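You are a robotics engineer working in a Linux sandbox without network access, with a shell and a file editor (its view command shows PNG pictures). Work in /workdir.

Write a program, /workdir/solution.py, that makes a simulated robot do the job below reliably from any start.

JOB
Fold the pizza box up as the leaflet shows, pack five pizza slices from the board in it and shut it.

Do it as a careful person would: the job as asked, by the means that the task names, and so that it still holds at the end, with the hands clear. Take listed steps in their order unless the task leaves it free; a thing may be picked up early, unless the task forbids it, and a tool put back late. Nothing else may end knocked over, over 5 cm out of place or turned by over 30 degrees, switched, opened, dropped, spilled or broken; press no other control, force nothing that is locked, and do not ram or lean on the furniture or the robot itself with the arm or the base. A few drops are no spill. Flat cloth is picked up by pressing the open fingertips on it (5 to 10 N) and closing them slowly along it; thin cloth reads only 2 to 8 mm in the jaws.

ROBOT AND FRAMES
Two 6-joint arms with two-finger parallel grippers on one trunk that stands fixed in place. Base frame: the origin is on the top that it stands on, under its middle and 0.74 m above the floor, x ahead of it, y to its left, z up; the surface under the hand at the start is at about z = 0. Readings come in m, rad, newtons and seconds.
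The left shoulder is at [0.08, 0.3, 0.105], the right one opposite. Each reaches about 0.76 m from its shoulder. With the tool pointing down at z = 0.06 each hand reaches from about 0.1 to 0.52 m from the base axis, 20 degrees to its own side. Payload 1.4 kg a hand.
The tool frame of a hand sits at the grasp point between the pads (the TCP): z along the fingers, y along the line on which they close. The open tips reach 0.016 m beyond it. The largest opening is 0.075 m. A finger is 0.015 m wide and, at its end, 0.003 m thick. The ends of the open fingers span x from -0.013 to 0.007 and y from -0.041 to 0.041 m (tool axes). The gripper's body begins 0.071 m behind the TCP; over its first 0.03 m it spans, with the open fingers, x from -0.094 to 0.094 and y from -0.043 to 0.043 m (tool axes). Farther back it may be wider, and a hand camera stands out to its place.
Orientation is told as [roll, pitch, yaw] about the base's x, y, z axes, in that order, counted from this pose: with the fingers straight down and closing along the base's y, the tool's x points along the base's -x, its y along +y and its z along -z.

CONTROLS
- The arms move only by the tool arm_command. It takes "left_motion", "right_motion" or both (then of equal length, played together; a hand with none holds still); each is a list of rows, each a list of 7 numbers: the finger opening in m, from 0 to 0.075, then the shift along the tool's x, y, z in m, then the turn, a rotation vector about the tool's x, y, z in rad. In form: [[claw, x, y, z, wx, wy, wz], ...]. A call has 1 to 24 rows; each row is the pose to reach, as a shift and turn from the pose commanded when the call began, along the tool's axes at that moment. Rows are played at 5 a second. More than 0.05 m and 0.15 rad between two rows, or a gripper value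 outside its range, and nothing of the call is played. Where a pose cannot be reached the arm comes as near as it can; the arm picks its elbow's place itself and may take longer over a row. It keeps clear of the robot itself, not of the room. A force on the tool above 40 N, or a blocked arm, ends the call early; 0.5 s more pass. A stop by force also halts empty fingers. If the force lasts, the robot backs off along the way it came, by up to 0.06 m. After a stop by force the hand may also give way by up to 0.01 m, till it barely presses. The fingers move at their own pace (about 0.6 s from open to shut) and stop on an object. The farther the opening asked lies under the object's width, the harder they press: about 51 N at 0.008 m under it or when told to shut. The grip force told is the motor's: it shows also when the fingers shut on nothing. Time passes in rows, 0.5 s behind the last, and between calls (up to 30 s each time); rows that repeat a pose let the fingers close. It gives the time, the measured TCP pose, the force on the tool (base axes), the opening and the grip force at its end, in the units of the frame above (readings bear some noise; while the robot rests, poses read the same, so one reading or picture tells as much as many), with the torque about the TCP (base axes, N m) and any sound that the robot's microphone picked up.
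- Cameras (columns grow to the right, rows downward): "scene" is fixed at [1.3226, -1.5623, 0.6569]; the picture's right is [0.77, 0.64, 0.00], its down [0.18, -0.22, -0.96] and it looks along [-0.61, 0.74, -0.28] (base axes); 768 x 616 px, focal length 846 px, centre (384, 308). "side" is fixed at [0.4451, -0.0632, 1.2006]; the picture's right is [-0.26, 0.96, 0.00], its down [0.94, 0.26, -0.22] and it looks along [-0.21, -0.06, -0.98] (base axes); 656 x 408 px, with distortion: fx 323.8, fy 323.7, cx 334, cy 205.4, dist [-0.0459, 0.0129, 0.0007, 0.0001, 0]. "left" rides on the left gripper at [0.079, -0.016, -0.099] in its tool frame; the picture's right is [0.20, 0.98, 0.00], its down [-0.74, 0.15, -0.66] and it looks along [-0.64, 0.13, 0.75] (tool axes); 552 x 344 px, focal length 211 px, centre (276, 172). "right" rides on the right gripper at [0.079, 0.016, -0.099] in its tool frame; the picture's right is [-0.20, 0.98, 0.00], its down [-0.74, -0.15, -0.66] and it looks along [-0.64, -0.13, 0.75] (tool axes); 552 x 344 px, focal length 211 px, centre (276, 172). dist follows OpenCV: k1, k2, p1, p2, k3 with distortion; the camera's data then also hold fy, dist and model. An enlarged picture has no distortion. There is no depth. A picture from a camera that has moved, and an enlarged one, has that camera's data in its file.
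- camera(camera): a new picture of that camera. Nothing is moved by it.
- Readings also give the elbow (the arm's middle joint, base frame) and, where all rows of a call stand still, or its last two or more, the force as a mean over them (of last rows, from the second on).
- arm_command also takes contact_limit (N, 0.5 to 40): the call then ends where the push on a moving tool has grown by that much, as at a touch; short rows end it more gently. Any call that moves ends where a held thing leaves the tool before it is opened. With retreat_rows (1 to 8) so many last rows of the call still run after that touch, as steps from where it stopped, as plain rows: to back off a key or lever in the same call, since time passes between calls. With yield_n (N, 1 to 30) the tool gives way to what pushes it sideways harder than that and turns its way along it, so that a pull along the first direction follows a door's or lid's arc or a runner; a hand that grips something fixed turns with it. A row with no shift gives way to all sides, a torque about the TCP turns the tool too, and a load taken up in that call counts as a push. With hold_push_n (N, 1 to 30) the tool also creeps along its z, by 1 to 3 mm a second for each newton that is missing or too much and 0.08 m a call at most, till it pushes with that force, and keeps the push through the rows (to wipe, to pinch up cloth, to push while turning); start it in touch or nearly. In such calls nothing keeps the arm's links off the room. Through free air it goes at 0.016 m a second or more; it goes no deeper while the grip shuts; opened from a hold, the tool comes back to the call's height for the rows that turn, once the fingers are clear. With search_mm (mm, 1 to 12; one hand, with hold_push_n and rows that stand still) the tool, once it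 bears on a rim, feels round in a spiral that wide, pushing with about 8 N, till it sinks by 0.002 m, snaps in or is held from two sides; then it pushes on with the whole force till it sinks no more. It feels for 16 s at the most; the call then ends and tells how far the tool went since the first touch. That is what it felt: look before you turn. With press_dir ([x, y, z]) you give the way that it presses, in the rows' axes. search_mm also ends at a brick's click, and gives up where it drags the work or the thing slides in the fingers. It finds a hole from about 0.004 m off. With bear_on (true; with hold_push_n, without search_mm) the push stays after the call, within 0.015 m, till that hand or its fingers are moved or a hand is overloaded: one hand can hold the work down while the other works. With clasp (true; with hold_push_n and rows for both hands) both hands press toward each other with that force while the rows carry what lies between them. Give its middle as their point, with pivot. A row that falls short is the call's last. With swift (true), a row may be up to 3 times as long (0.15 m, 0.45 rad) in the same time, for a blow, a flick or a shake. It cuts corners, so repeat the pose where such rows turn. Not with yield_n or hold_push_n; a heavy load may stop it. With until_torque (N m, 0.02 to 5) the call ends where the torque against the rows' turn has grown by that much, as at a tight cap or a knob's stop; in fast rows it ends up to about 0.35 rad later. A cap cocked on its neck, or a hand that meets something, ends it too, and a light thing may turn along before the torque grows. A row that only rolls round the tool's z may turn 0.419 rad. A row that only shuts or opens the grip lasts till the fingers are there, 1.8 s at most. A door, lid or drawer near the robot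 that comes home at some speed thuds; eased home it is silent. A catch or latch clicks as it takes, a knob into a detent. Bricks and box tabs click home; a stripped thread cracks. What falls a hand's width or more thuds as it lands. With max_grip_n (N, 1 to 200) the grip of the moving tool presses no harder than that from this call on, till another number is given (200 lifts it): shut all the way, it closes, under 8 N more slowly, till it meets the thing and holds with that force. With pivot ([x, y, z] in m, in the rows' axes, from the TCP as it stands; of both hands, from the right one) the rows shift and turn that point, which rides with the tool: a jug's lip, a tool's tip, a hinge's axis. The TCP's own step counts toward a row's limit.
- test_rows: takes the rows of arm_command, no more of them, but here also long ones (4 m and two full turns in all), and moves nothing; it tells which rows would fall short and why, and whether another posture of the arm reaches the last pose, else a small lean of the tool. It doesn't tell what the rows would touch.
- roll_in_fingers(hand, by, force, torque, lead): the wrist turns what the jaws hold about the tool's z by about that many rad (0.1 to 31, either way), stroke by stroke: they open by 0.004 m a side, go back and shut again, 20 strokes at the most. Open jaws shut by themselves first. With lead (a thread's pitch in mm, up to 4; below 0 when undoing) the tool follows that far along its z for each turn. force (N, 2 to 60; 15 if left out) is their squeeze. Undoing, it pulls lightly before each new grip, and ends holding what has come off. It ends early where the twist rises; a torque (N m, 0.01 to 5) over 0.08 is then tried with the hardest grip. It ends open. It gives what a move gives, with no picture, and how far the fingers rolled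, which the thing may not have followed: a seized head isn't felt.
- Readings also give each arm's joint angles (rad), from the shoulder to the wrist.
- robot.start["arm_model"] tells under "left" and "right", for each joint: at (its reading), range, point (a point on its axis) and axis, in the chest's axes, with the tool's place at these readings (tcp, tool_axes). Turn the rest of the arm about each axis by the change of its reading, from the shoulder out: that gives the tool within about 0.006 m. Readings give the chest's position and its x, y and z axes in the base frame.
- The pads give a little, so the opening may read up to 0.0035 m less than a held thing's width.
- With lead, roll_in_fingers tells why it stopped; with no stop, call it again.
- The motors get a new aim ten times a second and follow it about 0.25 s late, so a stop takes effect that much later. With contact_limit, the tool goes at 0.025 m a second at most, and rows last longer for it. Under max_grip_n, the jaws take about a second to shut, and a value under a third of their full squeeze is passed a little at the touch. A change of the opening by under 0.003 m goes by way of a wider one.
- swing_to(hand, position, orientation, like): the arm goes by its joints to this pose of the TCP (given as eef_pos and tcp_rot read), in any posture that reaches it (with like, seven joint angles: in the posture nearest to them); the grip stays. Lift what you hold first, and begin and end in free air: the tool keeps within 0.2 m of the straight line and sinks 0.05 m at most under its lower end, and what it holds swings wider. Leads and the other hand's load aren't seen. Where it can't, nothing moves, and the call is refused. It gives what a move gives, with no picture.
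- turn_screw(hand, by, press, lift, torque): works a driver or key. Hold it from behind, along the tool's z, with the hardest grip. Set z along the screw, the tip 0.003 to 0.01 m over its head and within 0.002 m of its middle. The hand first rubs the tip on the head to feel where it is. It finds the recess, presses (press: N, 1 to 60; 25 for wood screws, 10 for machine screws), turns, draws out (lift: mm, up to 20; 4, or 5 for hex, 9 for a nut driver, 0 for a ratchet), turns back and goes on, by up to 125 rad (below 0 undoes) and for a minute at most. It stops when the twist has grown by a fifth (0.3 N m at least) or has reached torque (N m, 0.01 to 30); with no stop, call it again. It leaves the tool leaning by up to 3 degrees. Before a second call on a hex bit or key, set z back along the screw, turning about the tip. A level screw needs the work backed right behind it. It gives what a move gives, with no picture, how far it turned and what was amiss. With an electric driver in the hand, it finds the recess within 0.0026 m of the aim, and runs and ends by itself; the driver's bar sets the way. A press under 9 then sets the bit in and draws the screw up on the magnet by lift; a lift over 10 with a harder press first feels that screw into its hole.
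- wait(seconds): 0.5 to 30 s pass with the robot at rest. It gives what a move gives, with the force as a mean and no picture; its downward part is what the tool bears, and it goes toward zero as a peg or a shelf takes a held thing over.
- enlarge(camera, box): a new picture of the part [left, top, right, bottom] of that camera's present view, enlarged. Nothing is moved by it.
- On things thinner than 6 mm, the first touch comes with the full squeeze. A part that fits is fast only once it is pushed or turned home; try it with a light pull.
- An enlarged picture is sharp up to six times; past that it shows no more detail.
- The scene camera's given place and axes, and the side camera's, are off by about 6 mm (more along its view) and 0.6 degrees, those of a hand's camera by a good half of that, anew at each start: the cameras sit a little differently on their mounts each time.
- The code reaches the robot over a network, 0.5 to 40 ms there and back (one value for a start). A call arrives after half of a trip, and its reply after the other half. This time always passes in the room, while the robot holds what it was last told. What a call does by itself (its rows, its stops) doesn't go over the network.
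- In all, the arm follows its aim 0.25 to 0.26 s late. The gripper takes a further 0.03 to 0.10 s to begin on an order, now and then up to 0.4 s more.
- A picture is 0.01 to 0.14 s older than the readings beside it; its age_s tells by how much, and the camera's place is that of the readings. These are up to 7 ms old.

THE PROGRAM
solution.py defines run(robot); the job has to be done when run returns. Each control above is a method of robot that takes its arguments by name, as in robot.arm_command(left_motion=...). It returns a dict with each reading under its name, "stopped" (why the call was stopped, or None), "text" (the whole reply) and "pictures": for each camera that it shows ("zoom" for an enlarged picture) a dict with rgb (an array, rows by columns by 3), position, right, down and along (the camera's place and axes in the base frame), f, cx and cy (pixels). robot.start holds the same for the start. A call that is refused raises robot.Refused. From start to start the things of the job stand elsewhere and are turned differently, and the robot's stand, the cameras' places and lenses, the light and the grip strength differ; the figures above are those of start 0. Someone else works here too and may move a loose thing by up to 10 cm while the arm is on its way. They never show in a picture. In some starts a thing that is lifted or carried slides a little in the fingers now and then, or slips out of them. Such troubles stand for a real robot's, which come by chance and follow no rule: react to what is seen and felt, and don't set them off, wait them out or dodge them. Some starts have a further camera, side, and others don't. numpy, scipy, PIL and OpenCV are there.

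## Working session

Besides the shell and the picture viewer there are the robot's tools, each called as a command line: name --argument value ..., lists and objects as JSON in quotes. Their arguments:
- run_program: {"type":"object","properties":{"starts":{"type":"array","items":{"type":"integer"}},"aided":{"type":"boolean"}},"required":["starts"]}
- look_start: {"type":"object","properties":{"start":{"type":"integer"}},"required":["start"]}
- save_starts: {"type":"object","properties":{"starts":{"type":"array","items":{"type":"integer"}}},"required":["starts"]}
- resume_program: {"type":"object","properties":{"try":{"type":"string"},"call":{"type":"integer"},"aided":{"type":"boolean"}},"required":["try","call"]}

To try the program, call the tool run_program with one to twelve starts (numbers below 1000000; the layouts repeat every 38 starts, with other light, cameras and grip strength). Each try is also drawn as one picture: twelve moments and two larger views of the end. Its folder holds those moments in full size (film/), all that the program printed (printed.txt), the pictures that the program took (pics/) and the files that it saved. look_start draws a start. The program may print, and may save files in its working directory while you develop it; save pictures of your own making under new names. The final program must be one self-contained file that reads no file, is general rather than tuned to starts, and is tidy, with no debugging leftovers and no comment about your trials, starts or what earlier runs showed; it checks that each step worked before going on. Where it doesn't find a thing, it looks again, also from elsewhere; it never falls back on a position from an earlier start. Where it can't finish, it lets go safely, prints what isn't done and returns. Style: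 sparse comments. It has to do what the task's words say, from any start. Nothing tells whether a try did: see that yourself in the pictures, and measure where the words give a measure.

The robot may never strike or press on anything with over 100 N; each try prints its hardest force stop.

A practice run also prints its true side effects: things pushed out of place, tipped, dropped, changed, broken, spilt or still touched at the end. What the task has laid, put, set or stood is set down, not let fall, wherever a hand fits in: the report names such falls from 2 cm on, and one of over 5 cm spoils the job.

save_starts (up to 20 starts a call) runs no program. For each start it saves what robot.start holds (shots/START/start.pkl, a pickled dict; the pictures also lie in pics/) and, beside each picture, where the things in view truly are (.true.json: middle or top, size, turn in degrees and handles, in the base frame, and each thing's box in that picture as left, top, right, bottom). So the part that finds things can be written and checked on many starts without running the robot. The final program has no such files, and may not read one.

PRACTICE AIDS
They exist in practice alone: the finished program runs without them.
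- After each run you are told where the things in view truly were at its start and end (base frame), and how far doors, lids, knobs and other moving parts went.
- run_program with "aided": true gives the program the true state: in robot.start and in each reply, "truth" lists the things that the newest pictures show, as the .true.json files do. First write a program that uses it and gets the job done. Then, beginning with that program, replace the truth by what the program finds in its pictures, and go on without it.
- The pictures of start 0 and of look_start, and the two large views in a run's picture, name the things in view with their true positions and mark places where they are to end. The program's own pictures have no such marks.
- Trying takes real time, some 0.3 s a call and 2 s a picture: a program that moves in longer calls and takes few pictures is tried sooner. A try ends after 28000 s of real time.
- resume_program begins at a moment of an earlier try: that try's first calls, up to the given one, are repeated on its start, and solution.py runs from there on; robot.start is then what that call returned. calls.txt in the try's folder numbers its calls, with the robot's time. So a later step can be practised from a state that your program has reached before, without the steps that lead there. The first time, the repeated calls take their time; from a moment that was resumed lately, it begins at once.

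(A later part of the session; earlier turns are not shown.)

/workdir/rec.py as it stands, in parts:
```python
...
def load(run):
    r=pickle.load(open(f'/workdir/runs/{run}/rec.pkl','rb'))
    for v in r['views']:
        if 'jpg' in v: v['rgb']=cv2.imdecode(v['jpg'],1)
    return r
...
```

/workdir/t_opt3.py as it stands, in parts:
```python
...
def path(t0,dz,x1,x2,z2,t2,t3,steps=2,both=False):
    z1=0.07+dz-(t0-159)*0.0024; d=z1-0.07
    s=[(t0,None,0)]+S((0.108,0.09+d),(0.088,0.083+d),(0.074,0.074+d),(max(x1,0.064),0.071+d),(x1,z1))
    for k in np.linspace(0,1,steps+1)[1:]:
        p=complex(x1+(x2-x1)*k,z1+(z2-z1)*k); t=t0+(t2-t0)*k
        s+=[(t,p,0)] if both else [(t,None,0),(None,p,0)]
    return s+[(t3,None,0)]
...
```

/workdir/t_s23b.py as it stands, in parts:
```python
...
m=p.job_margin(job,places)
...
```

View /workdir/runs/055_start29/film.png

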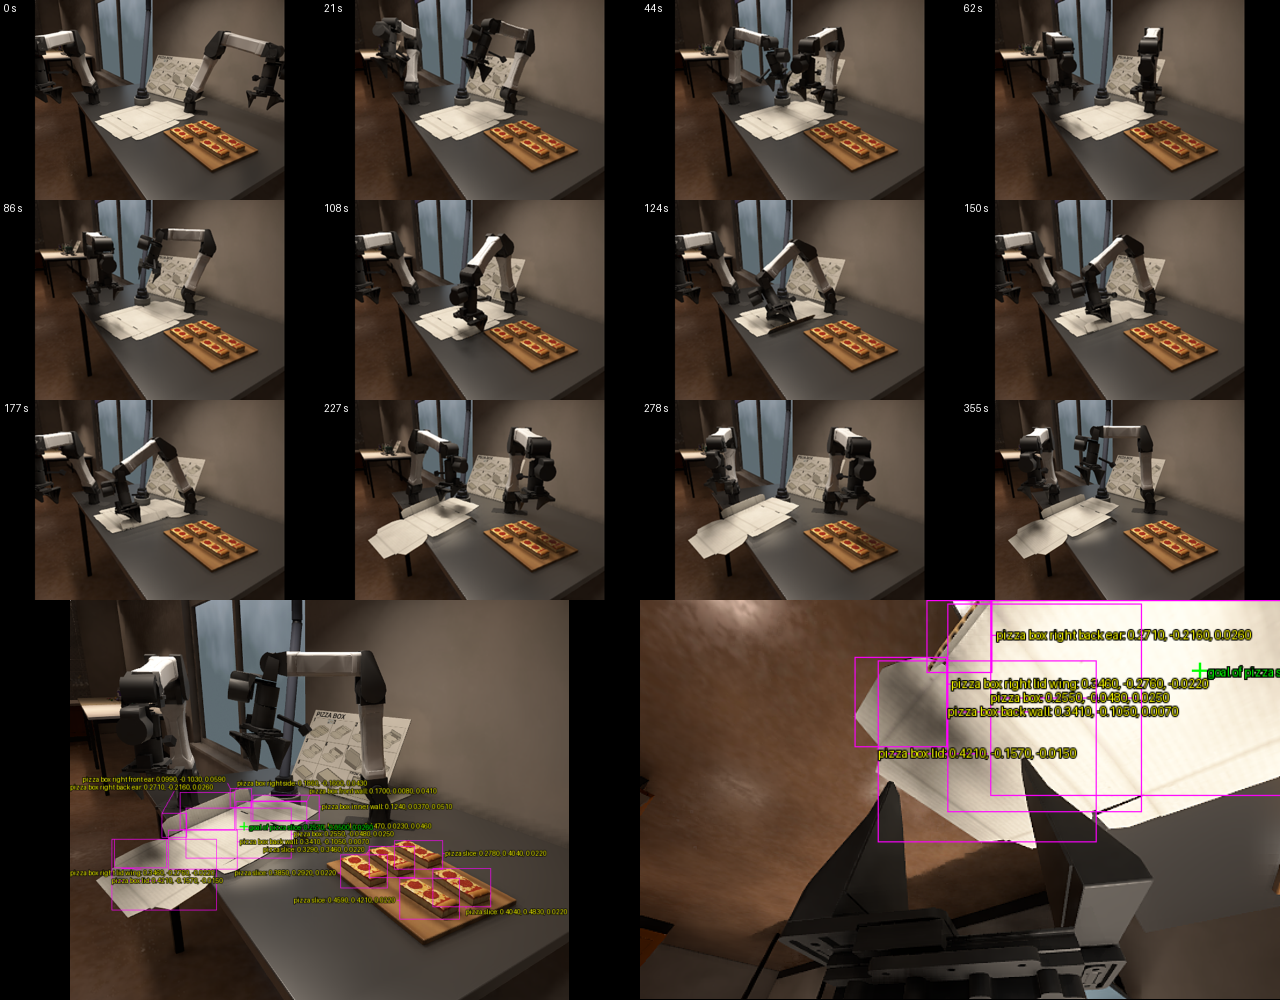

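View /workdir/runs/055_start30/film.png

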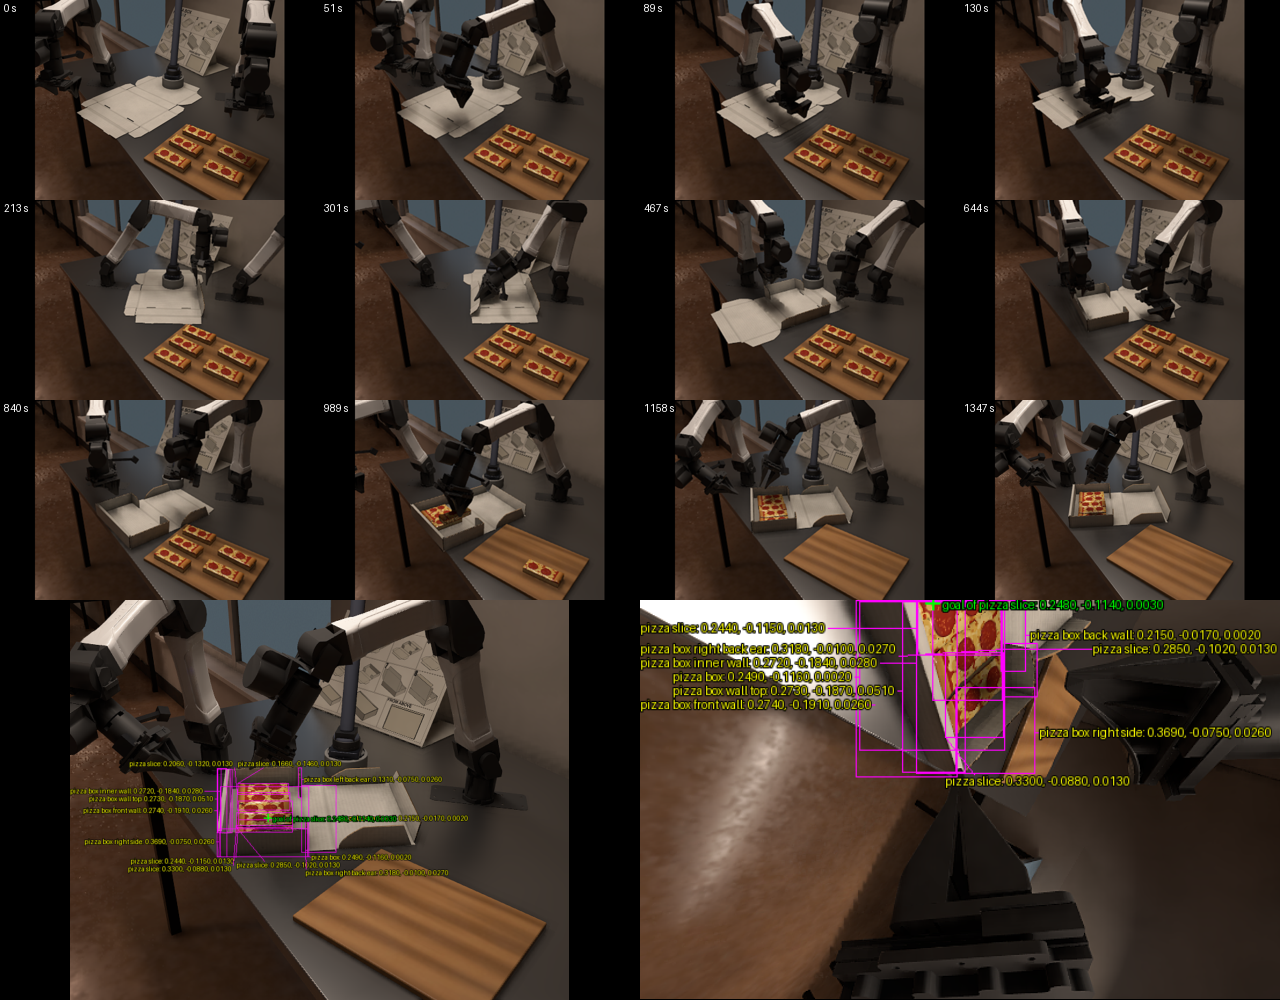

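```bash
cd /workdir; rm -rf old/src_055; cp -r src old/src_055; tail -42 runs/055_start29/calls.txt | cut -c1-220; ls runs/055_start29/pics | grep png | tr '\n' ' '; cat runs/055_start29/pics/$(ls runs/055_start29/pics | grep json | tail -1)
```

```text
96 156.6 s arm_command
97 157.8 s arm_command
98 163.6 s arm_command
99 164.6 s arm_command
100 167.9 s arm_command
101 167.9 s camera
102 167.9 s enlarge
103 168.0 s enlarge
104 169.7 s arm_command
105 169.7 s camera
106 170.9 s arm_command
107 172.1 s arm_command
108 177.4 s arm_command
109 178.3 s arm_command
110 181.7 s arm_command
111 181.7 s camera
112 181.7 s enlarge
113 181.8 s enlarge
114 203.6 s arm_command
115 207.1 s arm_command
116 209.3 s arm_command
117 214.6 s arm_command
118 218.9 s arm_command
119 220.8 s arm_command
120 220.8 s camera
121 220.8 s enlarge
122 220.9 s enlarge
123 226.8 s arm_command
124 226.8 s camera
125 248.8 s arm_command
126 248.8 s camera
127 248.8 s enlarge
128 248.8 s enlarge
129 278.2 s arm_command
130 281.4 s arm_command
131 281.4 s camera
132 313.5 s arm_command
133 317.9 s arm_command
134 317.9 s camera
135 351.9 s arm_command
136 355.5 s arm_command
137 355.5 s camera
000_left.png 000_right.png 000_scene.png 000_side.png 001_zoom.png 002_zoom.png 003_zoom.png 004_zoom.png 007_left.png 010_left.png 012_left.png 016_right.png 019_right.png 021_right.png 024_right.png 029_right.png 033_right.png 037_right.png 041_left.png 045_left.png 051_left.png 055_left.png 057_left.png 058_zoom.png 059_zoom.png 062_left.png 064_left.png 072_left.png 073_zoom.png 074_zoom.png 077_left.png 085_left.png 086_zoom.png 087_zoom.png 089_left.png 099_left.png 100_zoom.png 101_zoom.png 103_left.png 110_left.png 111_zoom.png 112_zoom.png 114_left.png 122_left.png 123_zoom.png 124_zoom.png 126_left.png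 133_left.png 134_zoom.png 135_zoom.png 144_right.png 145_zoom.png 146_zoom.png 149_right.png 152_right.png 153_zoom.png 154_zoom.png 158_left.png 162_right.png 166_left.png {"position": [0.1948, 0.1092, 0.272], "right": [0.9618, -0.226, 0.1541], "down": [-0.259, -0.5711, 0.779], "along": [-0.088, -0.7892, -0.6079], "f": 210.9, "cx": 276.0, "cy": 172.0, "age_s": 0.023}
```

View /workdir/runs/055_start33/film.png

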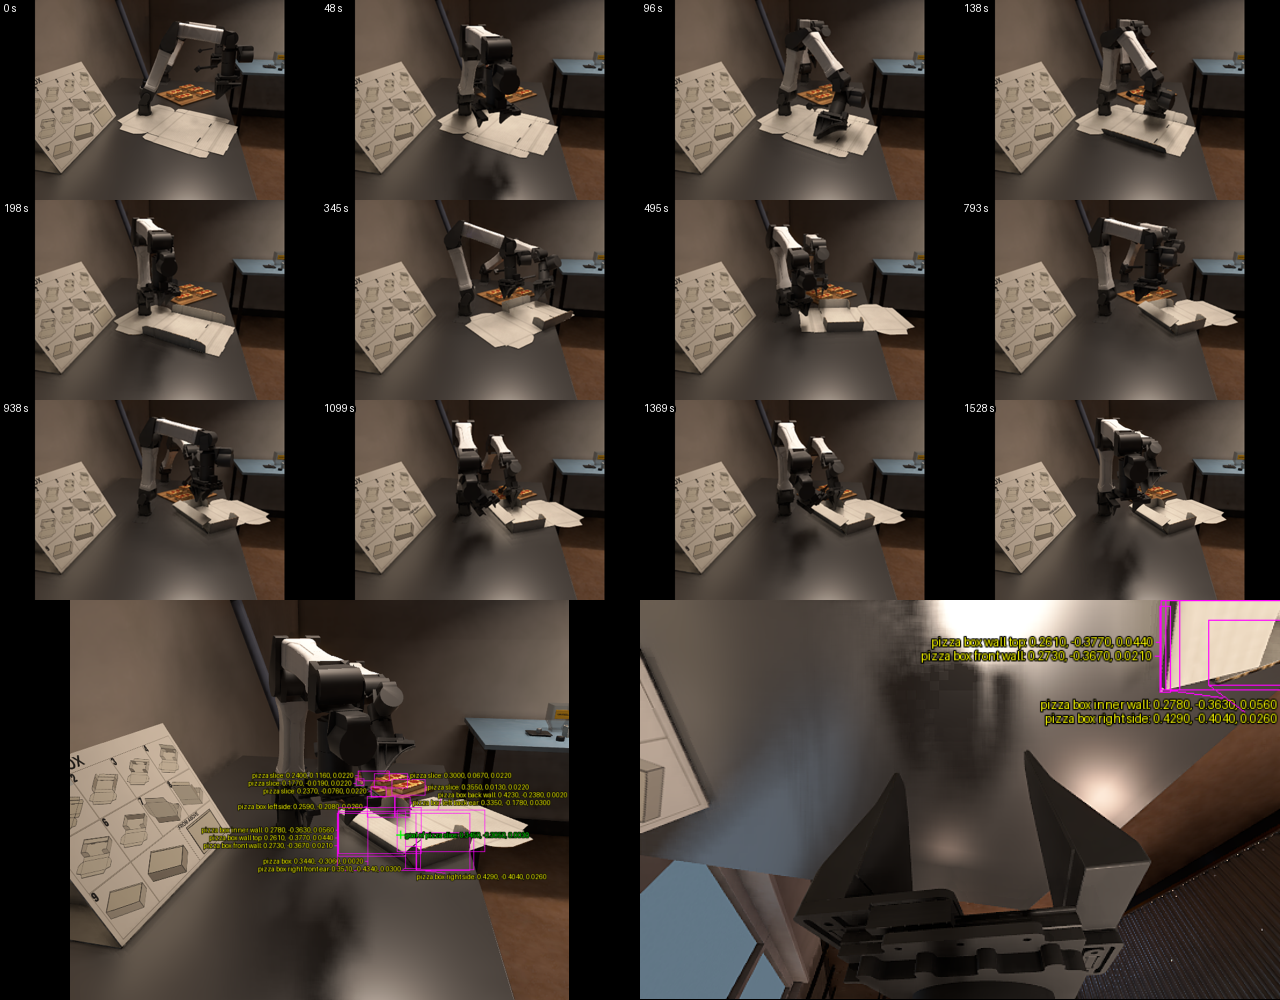

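```bash
cd /workdir && cat > mon.py <<'E'
import sys,glob,cv2,numpy as np,os
run,a,b,cams,cols=sys.argv[1],int(sys.argv[2]),int(sys.argv[3]),sys.argv[4].split(','),int(sys.argv[5]); step=int(sys.argv[6]) if len(sys.argv)>6 else 1
import json
fs=sorted(glob.glob(f'runs/{run}/pics/*.png'),key=lambda f:int(os.path.basename(f).split('_')[0]))
def kind(f):
    k=os.path.basename(f).split('_')[1][:-4]
    return k if k!='zoom' else ('side' if json.load(open(f[:-3]+'json'))['along'][2]<-0.85 else 'scene')
fs=[f for f in fs if a<=int(os.path.basename(f).split('_')[0])<=b and kind(f) in cams][::step]
W=1500//cols; H=int(W*0.68); ims=[]
for f in fs:
    im=cv2.resize(cv2.imread(f),(W,H),interpolation=cv2.INTER_AREA); cv2.putText(im,os.path.basename(f)[:-4],(3,14),0,0.5,(0,255,255),1); ims.append(im)
ims+=[np.zeros((H,W,3),np.uint8)]*(-len(ims)%cols)
cv2.imwrite(sys.argv[7] if len(sys.argv)>7 else 'pics/m.png',np.vstack([np.hstack(ims[i:i+cols]) for i in range(0,len(ims),cols)])); print(len(fs))
E
for s in 30 33 35; do ls runs/055_start$s/pics | grep png | sort -n | tail -75 | sed 's/.png//;s/_left/l/;s/_right/r/;s/_zoom/z/' | tr '\n' ' '; echo; done; python3 mon.py 055_start30 560 2000 scene 6 1
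```

```text
639z 640z 645l 653l 654r 655z 656z 669l 670r 671z 672z 677l 678z 679z 685l 693l 694r 695z 696z 708l 709r 710z 711z 717l 718z 719z 726l 734l 735r 736z 737z 749l 750r 751z 752z 758l 759r 760z 761z 763l 764r 765z 766z 767l 768z 769z 776r 777z 778z 783r 784z 785z 787l 788z 789z 795l 796z 797z 802l 810l 811r 812z 813z 825l 826r 827z 828z 833l 834r 835z 836z 838l 839r 840z 841z 
374z 381r 412r 413z 414z 419r 421r 424l 431r 432z 433z 438r 439z 440z 446r 447z 448z 454r 479r 480z 481z 487r 489r 492l 498r 524r 525z 526z 532r 534r 537l 543r 544z 545z 552r 577r 578z 579z 584r 586r 589l 595r 621r 622z 623z 628r 630r 633l 640r 641z 642z 648r 656r 657z 658z 661r 663r 667l 673r 698r 699z 700z 703r 706r 710l 716r 717z 718z 725r 733r 734z 735z 738r 740r 745l 
736z 738l 739z 740z 742l 743z 744z 751r 752z 753z 755r 758r 759z 760z 762l 763z 764z 766l 767z 768z 774r 775z 776z 781r 782z 783z 785r 788r 789z 790z 792l 793z 794z 796l 797z 798z 805r 806z 807z 809r 812r 813z 814z 816l 817z 818z 820l 821z 822z 828r 829z 830z 832r 835r 836z 837z 839l 840z 841z 843l 844z 845z 852r 853z 854z 856r 859r 860z 861z 863l 864z 865z 867l 868z 869z 
22
```

View /workdir/pics/m.png

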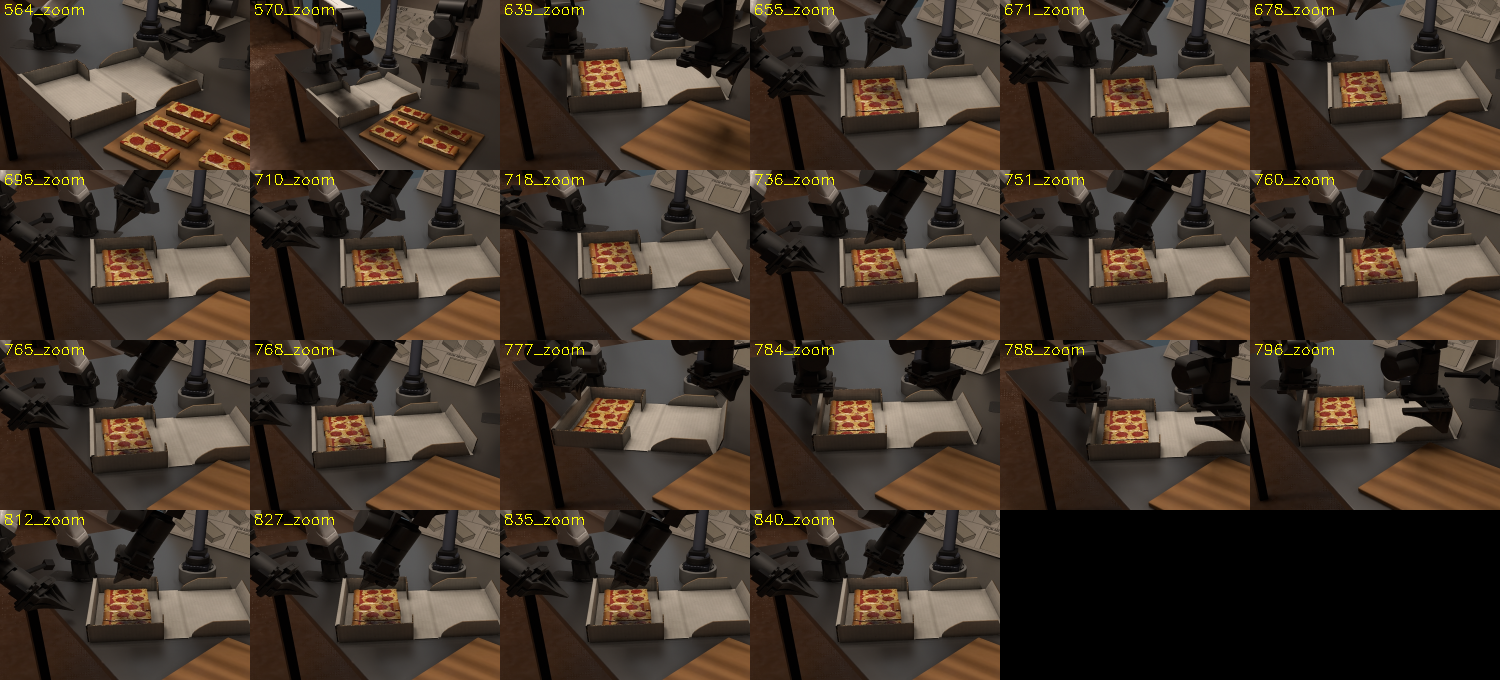

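```bash
cd /workdir && awk '/^def raise_front/{f=1} f' src/ops.py; python3 mon.py 055_start30 470 655 side 6 1 pics/m2.png
```

```text
def raise_front(s, flip, front, curl, tilt):
    """The shut fingers scoop up the inner wall's edge, or its root if it is curled, and swing it on round the front wall's crease."""
    R = axes(toward(270 - tilt), flip * toward(-tilt))

    def step(tip, push=0, up=0):
        return Step(tip_pose(tip, R, -flip * 0.003), 0, -push * X + up * Z)

    def swung(by):
        crease = vec(0.079, s, 0)
        return crease + turn(-Y, rad(by)) @ (tips[-1] - crease)

    reach, depth, most = (0, 0.012, 62) if curl > CURLED else (0.047, 0.02, 38)
    edge = wall_spot(front, curl, reach, s)
    start = vec(edge[0] + 0.014, s, max(0.006 * math.sin(rad(tilt)), edge[2] - depth - 0.002))
    tips = np.array([wall_spot(front + k * (41 - front), curl + k * max(0, 35 - curl), reach, s) for k in np.linspace(0, 1, 9)]) - (0.003, 0, depth)
    tips[:, 2] = np.maximum(tips[:, 2], start[2] + 0.001)
    return Way(Move(step(start + 0.04 * toward(90 - tilt) + 0.02 * Z)),
               Move(step(start), feel=(0, flip * 0.003, TIP) if start[2] < 0.0031 else None),
               Move(step(start + 0.001 * Z), *[step(tip, 5, 4 - k / 2) for k, tip in enumerate(tips)], pace=0.01, rest=1),
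               Move(*[step(swung(by), 5) for by in span(0, most, 6)[1:]], pace=0.01, rest=6),
               Move(*[step(swung(by), max(0, 5 * by / most)) for by in span(most, -10, 12)[1:]], step(swung(-10) + 0.035 * X + 0.01 * Z),
                    step(swung(-10) + 0.04 * X + 0.04 * Z), pace=0.02, leaves={'front': 35}),
               cost=(30 - tilt) / 30, ground=[vec(0.07, s, 0), start])


def lock_front(s, flip, front, curl, tilt, slant):
    """The leading fingertip pushes the front wall against the held side and rides the inner wall over and down; if that is curled,
    the other finger does the pushing. Then the jaws pinch both walls and work the tabs over the floor till they click."""
    def step(tip, tilt, width, push=0, press=0, jaw=None):
        R = turn(toward(-tilt), rad(slant)) @ axes(toward(270 - tilt), flip * toward(-tilt))
        return Step(tip_pose(tip, R, -flip * width / 2), width if jaw is None else jaw, -push * X - press * Z, tip, width)

    def spot(f, c):
        root, tip = wall_spot(f, c, 0, s), wall_spot(f, c, np.interp(c, (100, 135), (0.03, 0.04)), s)
        return root + (tip - root) * (min(1, (0.077 - root[2]) / (tip[2] - root[2])) if tip[2] > 0.077 else 1)

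    def pushing(f, off=0.0):
        lean = np.interp(f, (60, 88), (tilt, 0))
        tip = behind(wall_spot(f, curl, 0.048, s), spot(f, curl), toward(193 - lean)) + (0.003 + off) * X
        return step(tip, lean, wide, 0 if off else np.interp(f, (first, 90), (1, 5)))

    def sweeping(x, z, lean, push=0, press=0):
        return step(vec(x, s, z), lean, 0.038 / math.cos(rad(lean)), push, press)

    def folding(c, f=90):
        tip, lean = spot(f, c) + np.interp(c, (60, 90), (0.002, 0)) * X, np.interp(c, (110, 150), (0, -5))
        width = min(wide, np.interp(c, (80, 100, 130), (0.06, 0.02, 0)) + (vec(0.0805, s, 0.052) - tip) @ toward(-lean))
        push = np.interp(c, (60, 120), (5, 3)) * np.interp(f, (85, 90), (0, 1))
        return step(tip, lean, width, push, np.interp(c, (min(curl, 55), 60, 120, 160), (2, 10, 10, 4)))

    def astride(z, width=0.034):
        return step(home - (width - 0.01) / 2 * X + z * Z, 0, width)

    def pinch(lean=0, press=0):
        return step(home, lean, 0.01, 2, press, 0)

    def rock(press, grip, afresh=True):
        return [Move(*[astride(0, 0.018)] * 2, pinch(), rest=4, max_grip_n=200)] * afresh + [
            Move(*[pinch(lean, press) for lean in (0, -15, -15, 5, 5, -15, -15, 5, 5, 0)], rest=1, max_grip_n=grip)]

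    wide, home, first, steep = 0.056, spot(90, 180), min(front - 12, 55), 25 + tilt / 2
    sweep = [(*wall_spot(90, c, 0.05, v), 0.006) for c in range(0, 180, 15) for v in np.linspace(-0.12, 0.12, 17)]
    down = [folding(c) for c in span(100, 135, 6)[1:]]
    ease = [folding(76, 88), folding(76, 88), *[folding(c, 85) for c in (76, 84, 92, 92, 80, 80, 88, 96, 100, 100)]]
    if curl > CURLED:
        over = [Move(sweeping(0.13, 0.1, steep)),
                Move(sweeping(0.13, 0.062, steep), rest=1),
                Move(sweeping(0.08, 0.062, steep, 1), sweeping(0.0425, 0.062, steep, 5), pace=0.008, rest=2),
                Move(*[sweeping(0.0425, 0.062 - 0.022 * k, steep * (1 - k), 5, 8 * k) for k in np.linspace(0.2, 1, 5)], *down[-2:],
                     pace=0.006, rest=1, max_grip_n=12)]
    else:
        over = [Move(Step(shifted(pushing(first, 0.022).T, 0.04 * Z), wide)),
                Move(pushing(first, 0.022), rest=1),
                Move(*map(pushing, span(first, 90, 6)), pace=0.008, rest=2),
                Move(*map(folding, span(curl + 5, 75, 6)), pace=0.005, rest=1),
                Until(yields(18), [Move(*map(folding, (80, 84, 88, 92, 92, 80, 80, 88, 96, 96, 84, 84, 92, 96, 100)), pace=0.005, rest=2)],
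                      *[[Move(*ease, pace=0.008, rest=2)]] * 3),
                Until(yields(20), [Move(*down, rest=1, max_grip_n=12)], *[[Move(*ease, *down, pace=0.012, rest=1)]] * 3)]
    return Way(*over,
               Move(*map(folding, span(135, 160, 7)[1:]), rest=1),
               Until(lambda rig, hand: rig.clicks >= 2, [Move(pinch(-5), rest=5, max_grip_n=200)], rock(0, 200, False), rock(8, 14, False),
                     rock(20, 20), rock(0, 30), rock(28, 30), rock(14, 8), rock(20, 200), rock(28, 16)),
               Move(pinch(), *map(astride, (0, 0, 0, 0.06)), max_grip_n=200),
               cost=(20 - tilt) / 30 + abs(s) * 5 + abs(slant) / 20, ground=[vec(0.07, s, 0)], sweep=sweep)


# Where each slice is lowered across the box, and where it is then slid to, up to its neighbour.
BERTHS = [(-0.078, -0.086), (-0.022, -0.044), (0.02, -0.002), (0.064, 0.04), (0.091, 0.083)]
PITCHES = (0, 15, -15, 28, -28)
# Slices are soft, and break at about twice this squeeze (N).
SOFT_GRIP = 4.5


def slice_grip(pitch, flip):
    return tip_pose(vec(0, 0, 0.009), axes(-Z, flip * X) @ turn(Y, rad(pitch)))


def lay_slice(berth, pitch, flip, hands):
    """Slides a slice up to the last one with the fingertips just above that, and lets it settle."""
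    def at(v, lift, jaw=0.0):
        return Step(pose((-0.003, v, THICK + lift), turn(Z, math.pi / 2)) @ slice_grip(pitch, flip), jaw, span=max(jaw, 0.038))

    (first, last), low = BERTHS[berth], 0.012 if berth else 0.001
    return Way(Move(at(first, 0.07)),
               Move(at(first, 0.028), rest=1),
               Move(at(first, low), at(first, low), at(last, low), pace=0.006, rest=2),
               Move(*[at(last, low, 0.048)] * 3, at(last, 0.04, 0.048), at(last, 0.07, 0.048), pace=0.015),
               cost=abs(pitch) / 40, ground=[vec(0, last, 0)], hands=hands, pitch=pitch)


def lid_angles(total, rest=(0, 0)):
    """How the back wall's crease and the lid's share a turn, from where they rest."""
    lid = max(total - 89, rest[1] + 12 * np.clip((total - sum(rest)) / (101 - rest[0]), 0, 1) ** 2)
    return {'back': total - lid, 'lid': lid}


@functools.cache
def lid_sweep(top):
    return np.vstack([outline_balls({**lid_angles(total), 'flap': 65, 'wing+': 88, 'wing-': 88}, ('lid', 'flap', 'wing+', 'wing-'), 0.002)
                      for total in span(12, top, 8)])


def raise_lid(wing, flip, now, top, pitches):
    """Pinches a wing lightly, so that it can turn in the fingers, and raises the back wall and the lid by it."""
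    def at(total, jaw=0, back=0.0):
        pin = apply(frames_at({**lid_angles(total, now), wing: 93})[wing], (-0.213, sign(wing) * 0.15, THICK / 2))
        up = toward(90 - np.interp(total, (0, top), pitches))
        return Step(tip_pose(pin + (back - 0.009) * up, axes(-up + 0.05 * sign(wing) * Y, flip * Y)), jaw)

    cost, first, top = (95 - top) / 25 + abs(pitches[0]) / 100, sum(now), top + round(now[1] / 2)
    rest = max(first, 0.5 * (top - 25) + now[1] / 2)
    return Way(Move(at(first, 0.04, 0.04)),
               Move(at(first, 0.04), rest=1),
               Move(at(first), rest=4, max_grip_n=15, pinches=True),
               Move(*map(at, span(first, top, 6)[1:]), rest=6, leaves=lid_angles(top, now)),
               Move(*map(at, span(top, rest, 8)[1:]), at(rest, 0.036), at(rest, 0.036), at(rest, 0.036, 0.05), leaves={'back': rest - now[1], 'lid': now[1]}),
               cost=cost, sweep=lid_sweep(top))


# Places of the other hand's shut fingers while the lid is shut: x and z of the tips, the tilt, and the push downward.
STOP, CLEAR = (0.0845, 0.03, 48, 0), (0.115, 0.035, 48, 0)
OVER = [(0.1, 0.066, 48, 0), (0.064, 0.064, 48, 0)]
AWAY = [(0.065, 0.06, 44, 0), (0.078, 0.07, 48, 0), (0.125, 0.075, 48, 0)]
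AJAR, TUCKED, SHUT = {'back': 86, 'lid': 61}, {'back': 87.5, 'lid': 89, 'flap': 90}, {'back': 88, 'lid': 92.5, 'flap': 88}


def aside_step(T, x, z, tilt, press):
    R = turn(Y, rad(tilt) - math.atan2(-T[0, 2], -T[2, 2])) @ T[:3, :3]
    return Step(tip_pose(vec(x, apply(T, (0, 0, TIP))[1], z), R), 0, -press * Z)


def shoehorn(tilt, press):
    """The fingers bear on the front wall's top and reach down behind it, as a slide for the flap."""
    x, _, z = vec(0.0713, 0, 0.053) + 0.013 * toward(270 - tilt) + 0.0057 * toward(180 - tilt)
    return x, z, tilt, press


def shut_lid(s, flip, rest, flap, tilts, lean):
    """The rear finger swings the lid over. The other hand keeps the box from sliding, then leads the flap in behind the front wall."""
    def lid_spot(total, reach):
        return apply(frames_at(lid_angles(total, rest))['lid'], (-0.1282 - reach, s, 0))

    def pushing(total, force=2, jaw=OPEN, off=0.0):
        tilt = np.interp(total, (40, 100, 155), tilts)
        R = turn(X, -flip * rad(lean)) @ turn(Y, -rad(tilt)) @ axes(-Z, flip * X)
        # The flap's tip must stay short of the front finger, or the lid wedges between the jaws.
        most = (0.061 - 0.041 * toward(180 - total - flap) @ toward(tilt)) / max(0.1, toward(180 - total) @ toward(tilt))
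        reach = max(0.1495 - most, np.interp(total - rest[1], (60, 92), (0.123, 0.088)), np.interp(total, (95, 140), (0.088, 0.122)))
        rear = behind(lid_spot(total, 0.1495), lid_spot(total, reach), toward(tilt))
        rear -= np.interp(total, (0, 60), (0.012, 0)) * Z
        rear += max(0, 0.004 - rear[2]) * Z + off * toward(np.interp(total, (90, 150), (180, 110)))
        return Step(tip_pose(rear, R, -flip * jaw / 2), jaw, force * toward(90 - total), rear)

    def lower(*stages, pace=0.005, **options):
        return Move(*[pushing(total, force, 0.0) for total, force in stages], pace=pace, **options)

    def stays(angles):
        return lambda rig, hand: rig.sees_lid(angles, {'back': 85, 'lid': 73, 'flap': flap})

    first, rest = min(sum(rest), 145), np.minimum(rest, (60, 55))
    near = pushing(first, 0, off=0.022)
    free = min(Space(card_slabs(np.eye(4), {**{n: rad(a) for n, a in lid_angles(t, rest).items()}, 'flap': rad(flap)}))
               .clearance(hand_balls(pushing(t).T, OPEN)[FINGERS:]).min() for t in span(max(first, 60), 160, 15))
    return Way(Move(Step(shifted(near.T, -0.05 * near.T[:3, 2]), OPEN)),
               Move(near, rest=1),
               Move(*map(pushing, span(first, max(first, 120), 6)), pace=0.018, leaves=lid_angles(120)),
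               Move(*[pushing(t, 3) for t in span(max(first, 120), 148, 5)[1:]], pace=0.012, leaves=AJAR),
               Move(aside=[CLEAR]),
               Move(pushing(156, 3), *[pushing(163, 2, jaw) for jaw in span(OPEN, 0, 0.007)], pace=0.01, rest=1),
               lower((155, 2), (147, 2), pace=0.01, rest=1, sight=True),
               Move(aside=[*OVER, shoehorn(48, 5)], pace=0.012, rest=1),
               lower((150, 3)), Move(aside=[shoehorn(39, 5)], twist=0.06),
               lower((154, 3)), Move(aside=[shoehorn(30, 4)], twist=0.06),
               lower((160, 6), (167, 7), rest=1), Move(aside=[shoehorn(44, 2)], twist=0.08),
               lower((172, 6), rest=1), Move(aside=AWAY, pace=0.01),
               Until(stays(TUCKED), [lower((175, 4), (175, 4), (170, 0)), lower((157, 0), pace=0.01, rest=3)]),
               Until(stays(SHUT), [lower((170, 0), pace=0.015), lower((180, 12), pace=0.004, rest=15),
                                   lower((180, 0), (175, 0), pace=0.003), lower((157, 0), pace=0.01, rest=3)]),
               Move(pushing(157, 0, 0.0, 0.03)),
               cost=abs(lean) / 40 + abs(s) * 8 + (25 - tilts[1]) / 40 + (100 * max(0, 0.015 - free) if free > 0.004 else np.inf),
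               sweep=lid_sweep(160), line=s)
11
```

View /workdir/pics/m2.png

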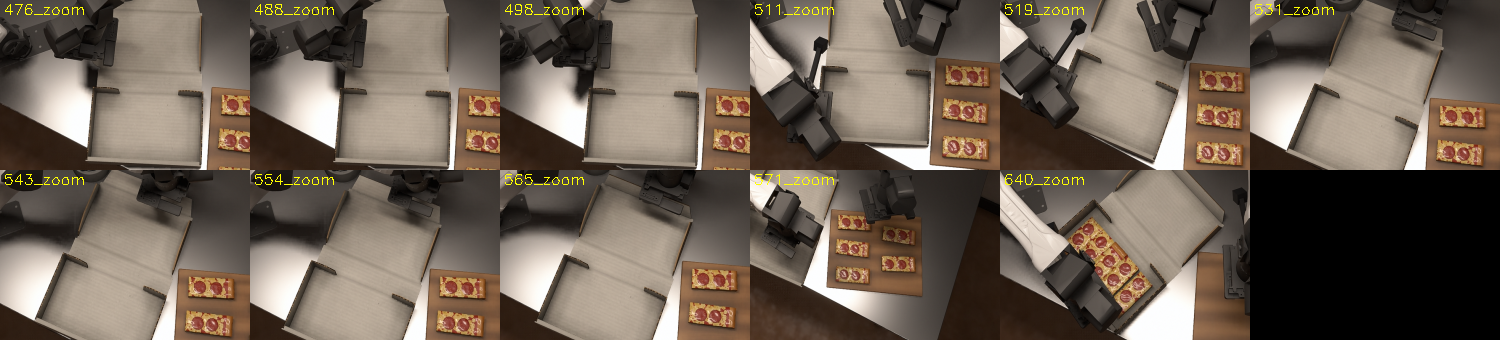

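```bash
cd /workdir && python3 mon.py 055_start35 520 720 left,right 6 1 pics/m2.png; python3 mon.py 055_start33 360 660 side 5 1 pics/m.png; sed -n 268,318p src/plan.py; grep -n "def yields" -A16 src/ops.py; awk 'NR>=325 && NR<=400' runs/055_start33/calls.txt | awk '{printf "%s:%s%s ",$1,$2,substr($4,1,1)}'
```

```text
35
13
        jaw = 0.045 if how == 'side' else OPEN if how == 'floor' else 0.0
        above = Step(shifted(near, 0.04 * Z), jaw)
        if first:
            self.make_room(other(hand), arm_balls(self.world.chain[hand], self.world.reach(hand, [above.T, T])[0], jaw))
        self.travel(hand, above)
        self.holding = hand
        if how == 'side':
            self.move(hand, Step(near, jaw), Step(T, 0), rest=5, max_grip_n=40)
            if self.width(hand) < 0.0008:
                raise Snag('no wall in the fingers')
        elif how == 'stop':
            self.move(hand, Step(near, 0), Step(T, 0), pace=0.015, rest=1)
        else:
            self.feel(hand, Step(T, jaw), (0, 0, TIP), THICK, 15)

    def picks(self, piece, far=False):
        """For each hand and pitch of the tool, the best way to pick this slice: cost, slice and tool pose.
        With far, also slanted grips that are only good for a short move."""
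        box = self.world.box()
        slabs = [TABLE_SLAB] + [slab for slab in self.site.slabs() if slab[0] is not piece]
        if piece[2, 3] < 0.006:
            slabs += card_slabs(box, self.world.folds()) + [(box @ flat_pose(0, v, math.pi / 2), SLICE * (-1, -1, 0), SLICE)
                                                            for _, v in BERTHS[:self.packed]]
        others, out = Space(slabs, POST_BALLS), {}
        options = slice_grips(far)
        Ts = piece @ np.array([T for _, _, T in options])
        for hand in HANDS:
            q, room = self.world.reach(hand, Ts)
            room = np.minimum(room, self.world.reach(hand, pose((0.035 if far else 0.05) * Z) @ Ts)[1] + 0.03)
            for i in np.nonzero(room > 0.06)[0]:
                cost, pitch = options[i][0] + 4 * max(0, 0.25 - room[i]), options[i][1]
                if cost < out.get((hand, pitch), [9])[0] and others.clearance(arm_balls(self.world.chain[hand], q[i], 0.064)).min() > 0.002:
                    out[hand, pitch] = (cost, piece, Ts[i])
        best = min([cost for cost, _, _ in out.values()], default=0)
        return {key: pick for key, pick in out.items() if pick[0] < best + 1.5 + 3 * far}

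    def fetch(self, hand, piece, T, lift=0.05):
        """Picks the slice up. Gives its shape in the tool's frame, as balls."""
        self.make_room(other(hand), arm_balls(self.world.chain[hand], self.world.reach(hand, [shifted(T, lift * Z), T])[0], OPEN))
        self.travel(hand, Step(shifted(T, lift * Z), 0.066))
        centres = apply(inv(T) @ piece, [(x, y, 0.01) for x in (-0.011, 0.011) for y in np.linspace(-0.043, 0.043, 5)])
        T = self.check_slice(hand, piece) @ inv(piece) @ T
        self.move(hand, Step(shifted(T, 0.02 * Z), 0.066), Step(T, 0.066), pace=0.012, rest=1)
        self.move(hand, Step(T, 0), rest=3, max_grip_n=SOFT_GRIP)
        if not 0.028 < self.width(hand) < (0.049 if lift > 0.04 else 0.061):
            raise Snag('no slice in the fingers')
        self.carrying, self.picked = hand, (T, np.insert(centres, 3, 0.012, 1))
        self.site.slices = [other_piece for other_piece in self.site.slices if other_piece is not piece]
        self.move(hand, Step(shifted(T, lift * Z), 0, span=0.042), pace=0.015)
        return self.picked[1]

51:def yields(limit):
52-    return lambda rig, hand: rig.now[hand + '_force'][2] < limit
53-
54-
55-class Way:
56-    """One way to do a job: its moves, what speaks against it, the spots that need the table under them, and the card's sweep."""
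57-
58-    def __init__(self, *moves, cost=0.0, ground=(), sweep=(), hands=HANDS, pitch=None, line=0.0):
59-        self.hands, self.pitch, self.line = hands, pitch, line
60-        self.moves, self.cost, self.ground, self.sweep = moves, cost, np.reshape(ground, (-1, 3)), np.reshape(sweep, (-1, 4))
61-        self.steps = [s for m in moves for s in m.steps]
62-        self.Ts = np.array([s.T for s in self.steps])
63-        self.spans = np.array([s.span for s in self.steps])
64-
65-    def company(self):
66-        """For each place of the other hand, the numbers of the steps that this one is at meanwhile."""
67-        out, place, n = collections.defaultdict(list), STOP, 0
325:652.2a 326:657.1a 327:658.8a 328:658.8c 329:658.9e 330:658.9e 331:669.4a 332:673.4a 333:674.5a 334:675.6a 335:677.7a 336:677.7c 337:678.9a 338:684.3a 339:685.8a 340:688.3a 341:692.6a 342:696.1a 343:698.8a 344:700.3a 345:702.0a 346:706.1a 347:710.5a 348:712.6a 349:717.3a 350:719.8a 351:723.9a 352:725.8a 353:728.2a 354:730.3a 355:732.7a 356:735.3a 357:737.6a 358:742.3a 359:744.8a 360:749.9a 361:750.9a 362:752.9a 363:753.8a 364:755.1a 365:755.1c 366:755.1e 367:755.2e 368:757.4s 369:759.6a 370:760.3s 371:763.1a 372:763.1c 373:768.5a 374:768.5c 375:774.0a 376:776.3a 377:776.3c 378:793.1a 379:796.3a 380:798.4a 381:799.9a 382:801.6a 383:801.6c 384:801.6e 385:801.7e 386:813.9a 387:816.0a 388:820.3a 389:822.1a 390:822.1c 391:822.1e 392:822.2e 393:845.0a 394:847.1a 395:851.6a 396:853.4a 397:853.4c 398:853.4e 399:853.4e 400:860.9a 
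```

View /workdir/pics/m2.png

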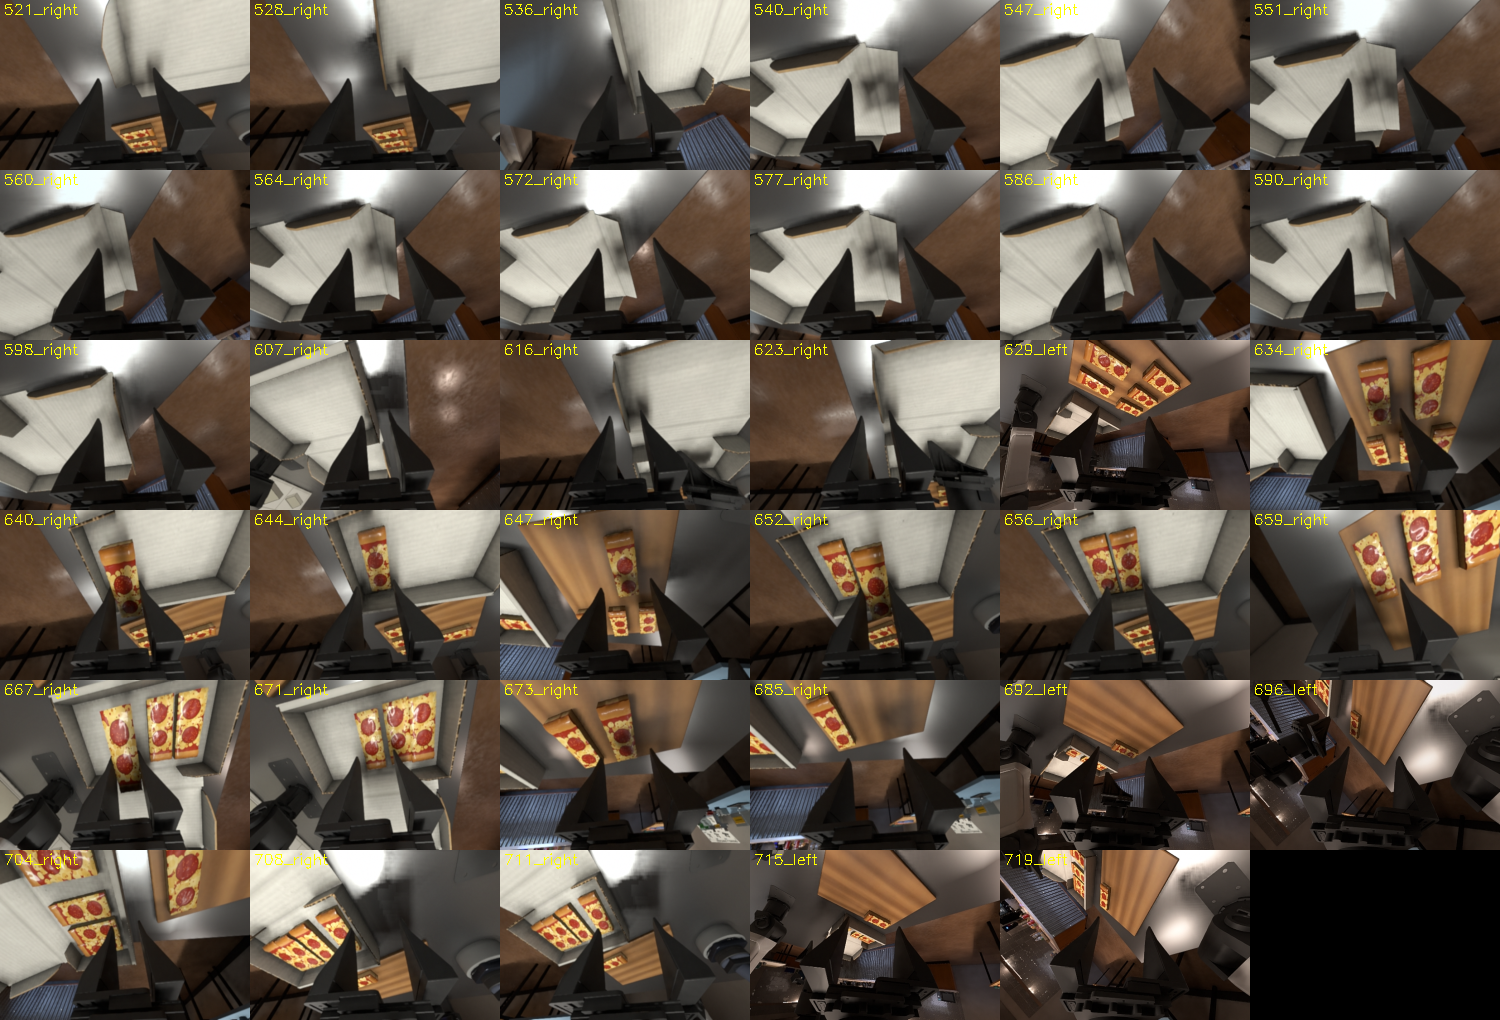

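View /workdir/pics/m.png

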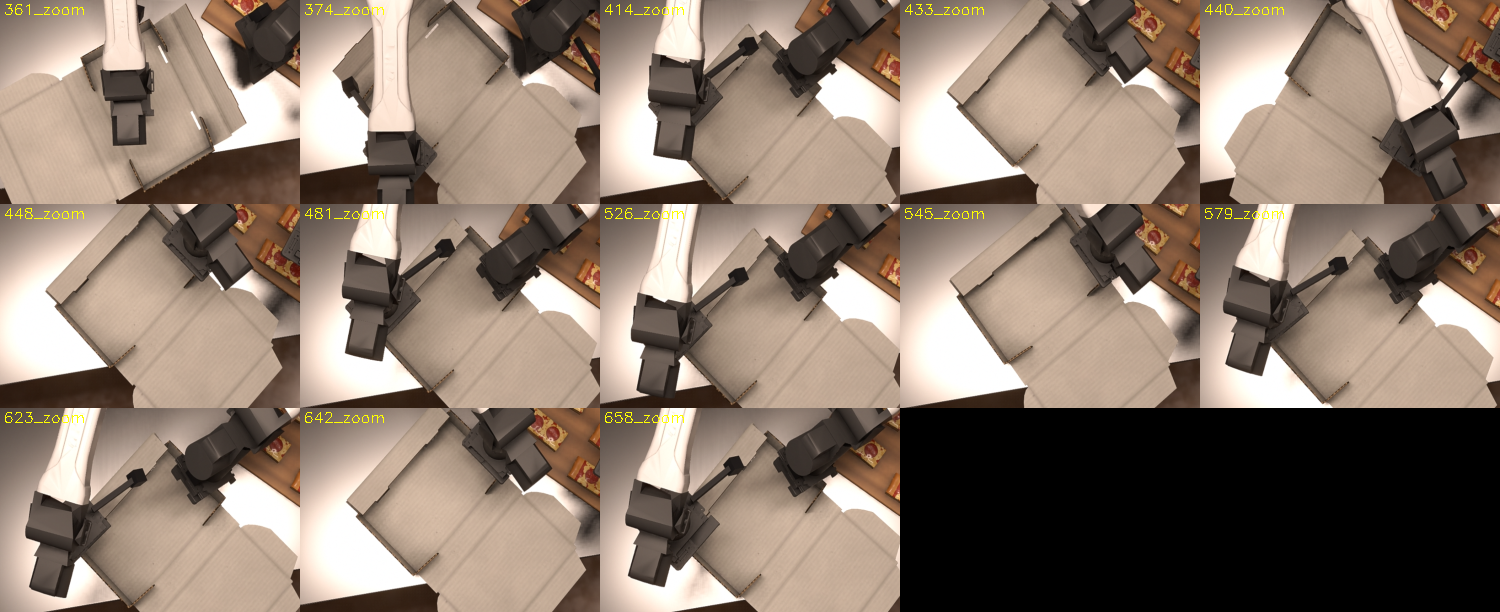

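```bash
cd /workdir && python3 - <<'E'
import glob,os
for run,a,b in (('055_start35',656,712),):
    calls=[l.split() for l in open(f'runs/{run}/calls.txt') if l[0].isdigit()]
    pics=sorted([os.path.basename(f)[:-4] for f in glob.glob(f'runs/{run}/pics/*.png') if not os.path.basename(f).startswith('000')])
    it=iter(pics); last=0; out=[]
    for c in calls:
        if c[3] in('camera','enlarge'):
            p=next(it); last=int(p[:3]); s=p
        else: s=' '.join(c[3:])[:40].replace('arm_command','a')
        if a<=last<=b: out.append(f'{c[0]}:{c[1]} {s}')
    print(' | '.join(out))
E
grep -n "^PLACES" -A2 src/ops.py; cat src/site.py; python3 mon.py 055_start29 133 166 left,right,side,scene 4 1 pics/m.png; grep -h "# ('lock'" runs/05[234]_*/log.txt | awk '{print $4,$6}' | sort | uniq -c | tr '\n' ';'
```

```text
602:1037.4 656_right | 603:1039.0 a | 604:1042.5 a | 605:1042.5 659_right | 606:1044.4 a | 607:1048.2 a | 608:1049.5 a | 609:1055.0 a | 610:1060.3 a | 611:1063.0 a | 612:1063.0 667_right | 613:1064.3 a | 614:1066.8 a | 615:1068.9 a | 616:1068.9 671_right | 617:1073.5 a | 618:1073.5 673_right | 619:1075.4 a | 620:1078.5 a | 621:1079.8 a | 622:1083.6 a | 623:1084.3 a | 624:1085.0 swing_to | 625:1088.5 a | 626:1090.0 a | 627:1092.1 a | 628:1093.0 a | 629:1094.2 a | 630:1094.2 685_right | 631:1094.2 686_zoom | 632:1094.2 687_zoom | 633:1095.2 swing_to | 634:1097.1 a | 635:1097.8 swing_to | 636:1100.6 a | 637:1100.6 692_left | 638:1100.6 693_zoom | 639:1100.6 694_zoom | 640:1103.9 a | 641:1103.9 696_left | 642:1103.9 697_zoom | 643:1103.9 698_zoom | 644:1113.0 a | 645:1116.5 a | 646:1118.4 a | 647:1120.5 a | 648:1120.5 704_right | 649:1120.5 705_zoom | 650:1120.6 706_zoom | 651:1123.6 a | 652:1123.6 708_right | 653:1124.6 a | 654:1125.7 a | 655:1125.7 711_right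 | 656:1125.7 712_zoom
5:PLACES = {'side': (0, -0.04, 0.04), 'wing': (-0.215, -0.235, -0.195), 'flap': (0, -0.04, 0.04, -0.08, 0.08),
6-          'inner': (0, -0.035, 0.035, -0.07, 0.07)}
7-


BOARD = vec(0.1175, 0.15, 0.012)
FEET = [(flat_pose(0.06, y, 0), vec(0.042, 0.102, 0.05)) for y in (0.3, -0.3)] + [(np.eye(4), vec(0.055, 0.055, 0.07))]
SLICE = vec(0.021, 0.0525, 0.02)


def outside(frame, half, xy):
    """The distance of points from a rectangle on the table; below zero inside it."""
    d = np.abs((xy[..., :2] - frame[:2, 3]) @ frame[:2, :2]) - half[:2]
    return np.linalg.norm(np.maximum(d, 0), axis=-1) + np.minimum(d.max(-1), 0)


class Site:
    """The table and what stands on it besides the box."""

    def __init__(self, table, half, board, slices):
        self.table, self.half, self.board, self.slices = table, half, board, slices

    def slabs(self):
        return [(self.board, BOARD * (-1, -1, 0), BOARD)] + [(T, SLICE * (-1, -1, 0), SLICE) for T in self.slices] + [
            (foot, half * (-1, -1, 0), half) for foot, half in FEET[:2]]

    def support(self, xy):
        return -outside(self.table, self.half, xy)

    def room(self, xy, height):
        """The room to spare around points of the card that are at this height: to the board, the stand and the feet."""
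        free = np.ones((len(xy), 3))
        free[:, 1] = xy[:, 0] - 0.09 + np.maximum(0, 0.42 - np.abs(xy[:, 1]))
        if height < 0.016:
            free[:, 0] = outside(self.board, BOARD, xy) - 0.015
        elif height < 0.04 and self.slices:
            free[:, 0] = np.min([outside(T, SLICE, xy) for T in self.slices], 0) - 0.012
        if height > 0.0045:
            free[:, 2] = np.min([outside(foot, half, xy) for foot, half in FEET], 0) - 0.02
        return free
13
      1 left 0.2;      3 left 0.4;      1 left 0.6;      5 left 0.7;      1 left 0.8;      1 left 0.9;      2 left 1.1;      4 left 1.3;      1 left 1.5;      9 left 1.7;      5 left 1.9;      2 left 2.0;      3 right 0.0;      1 right 0.2;      1 right 0.7;
```

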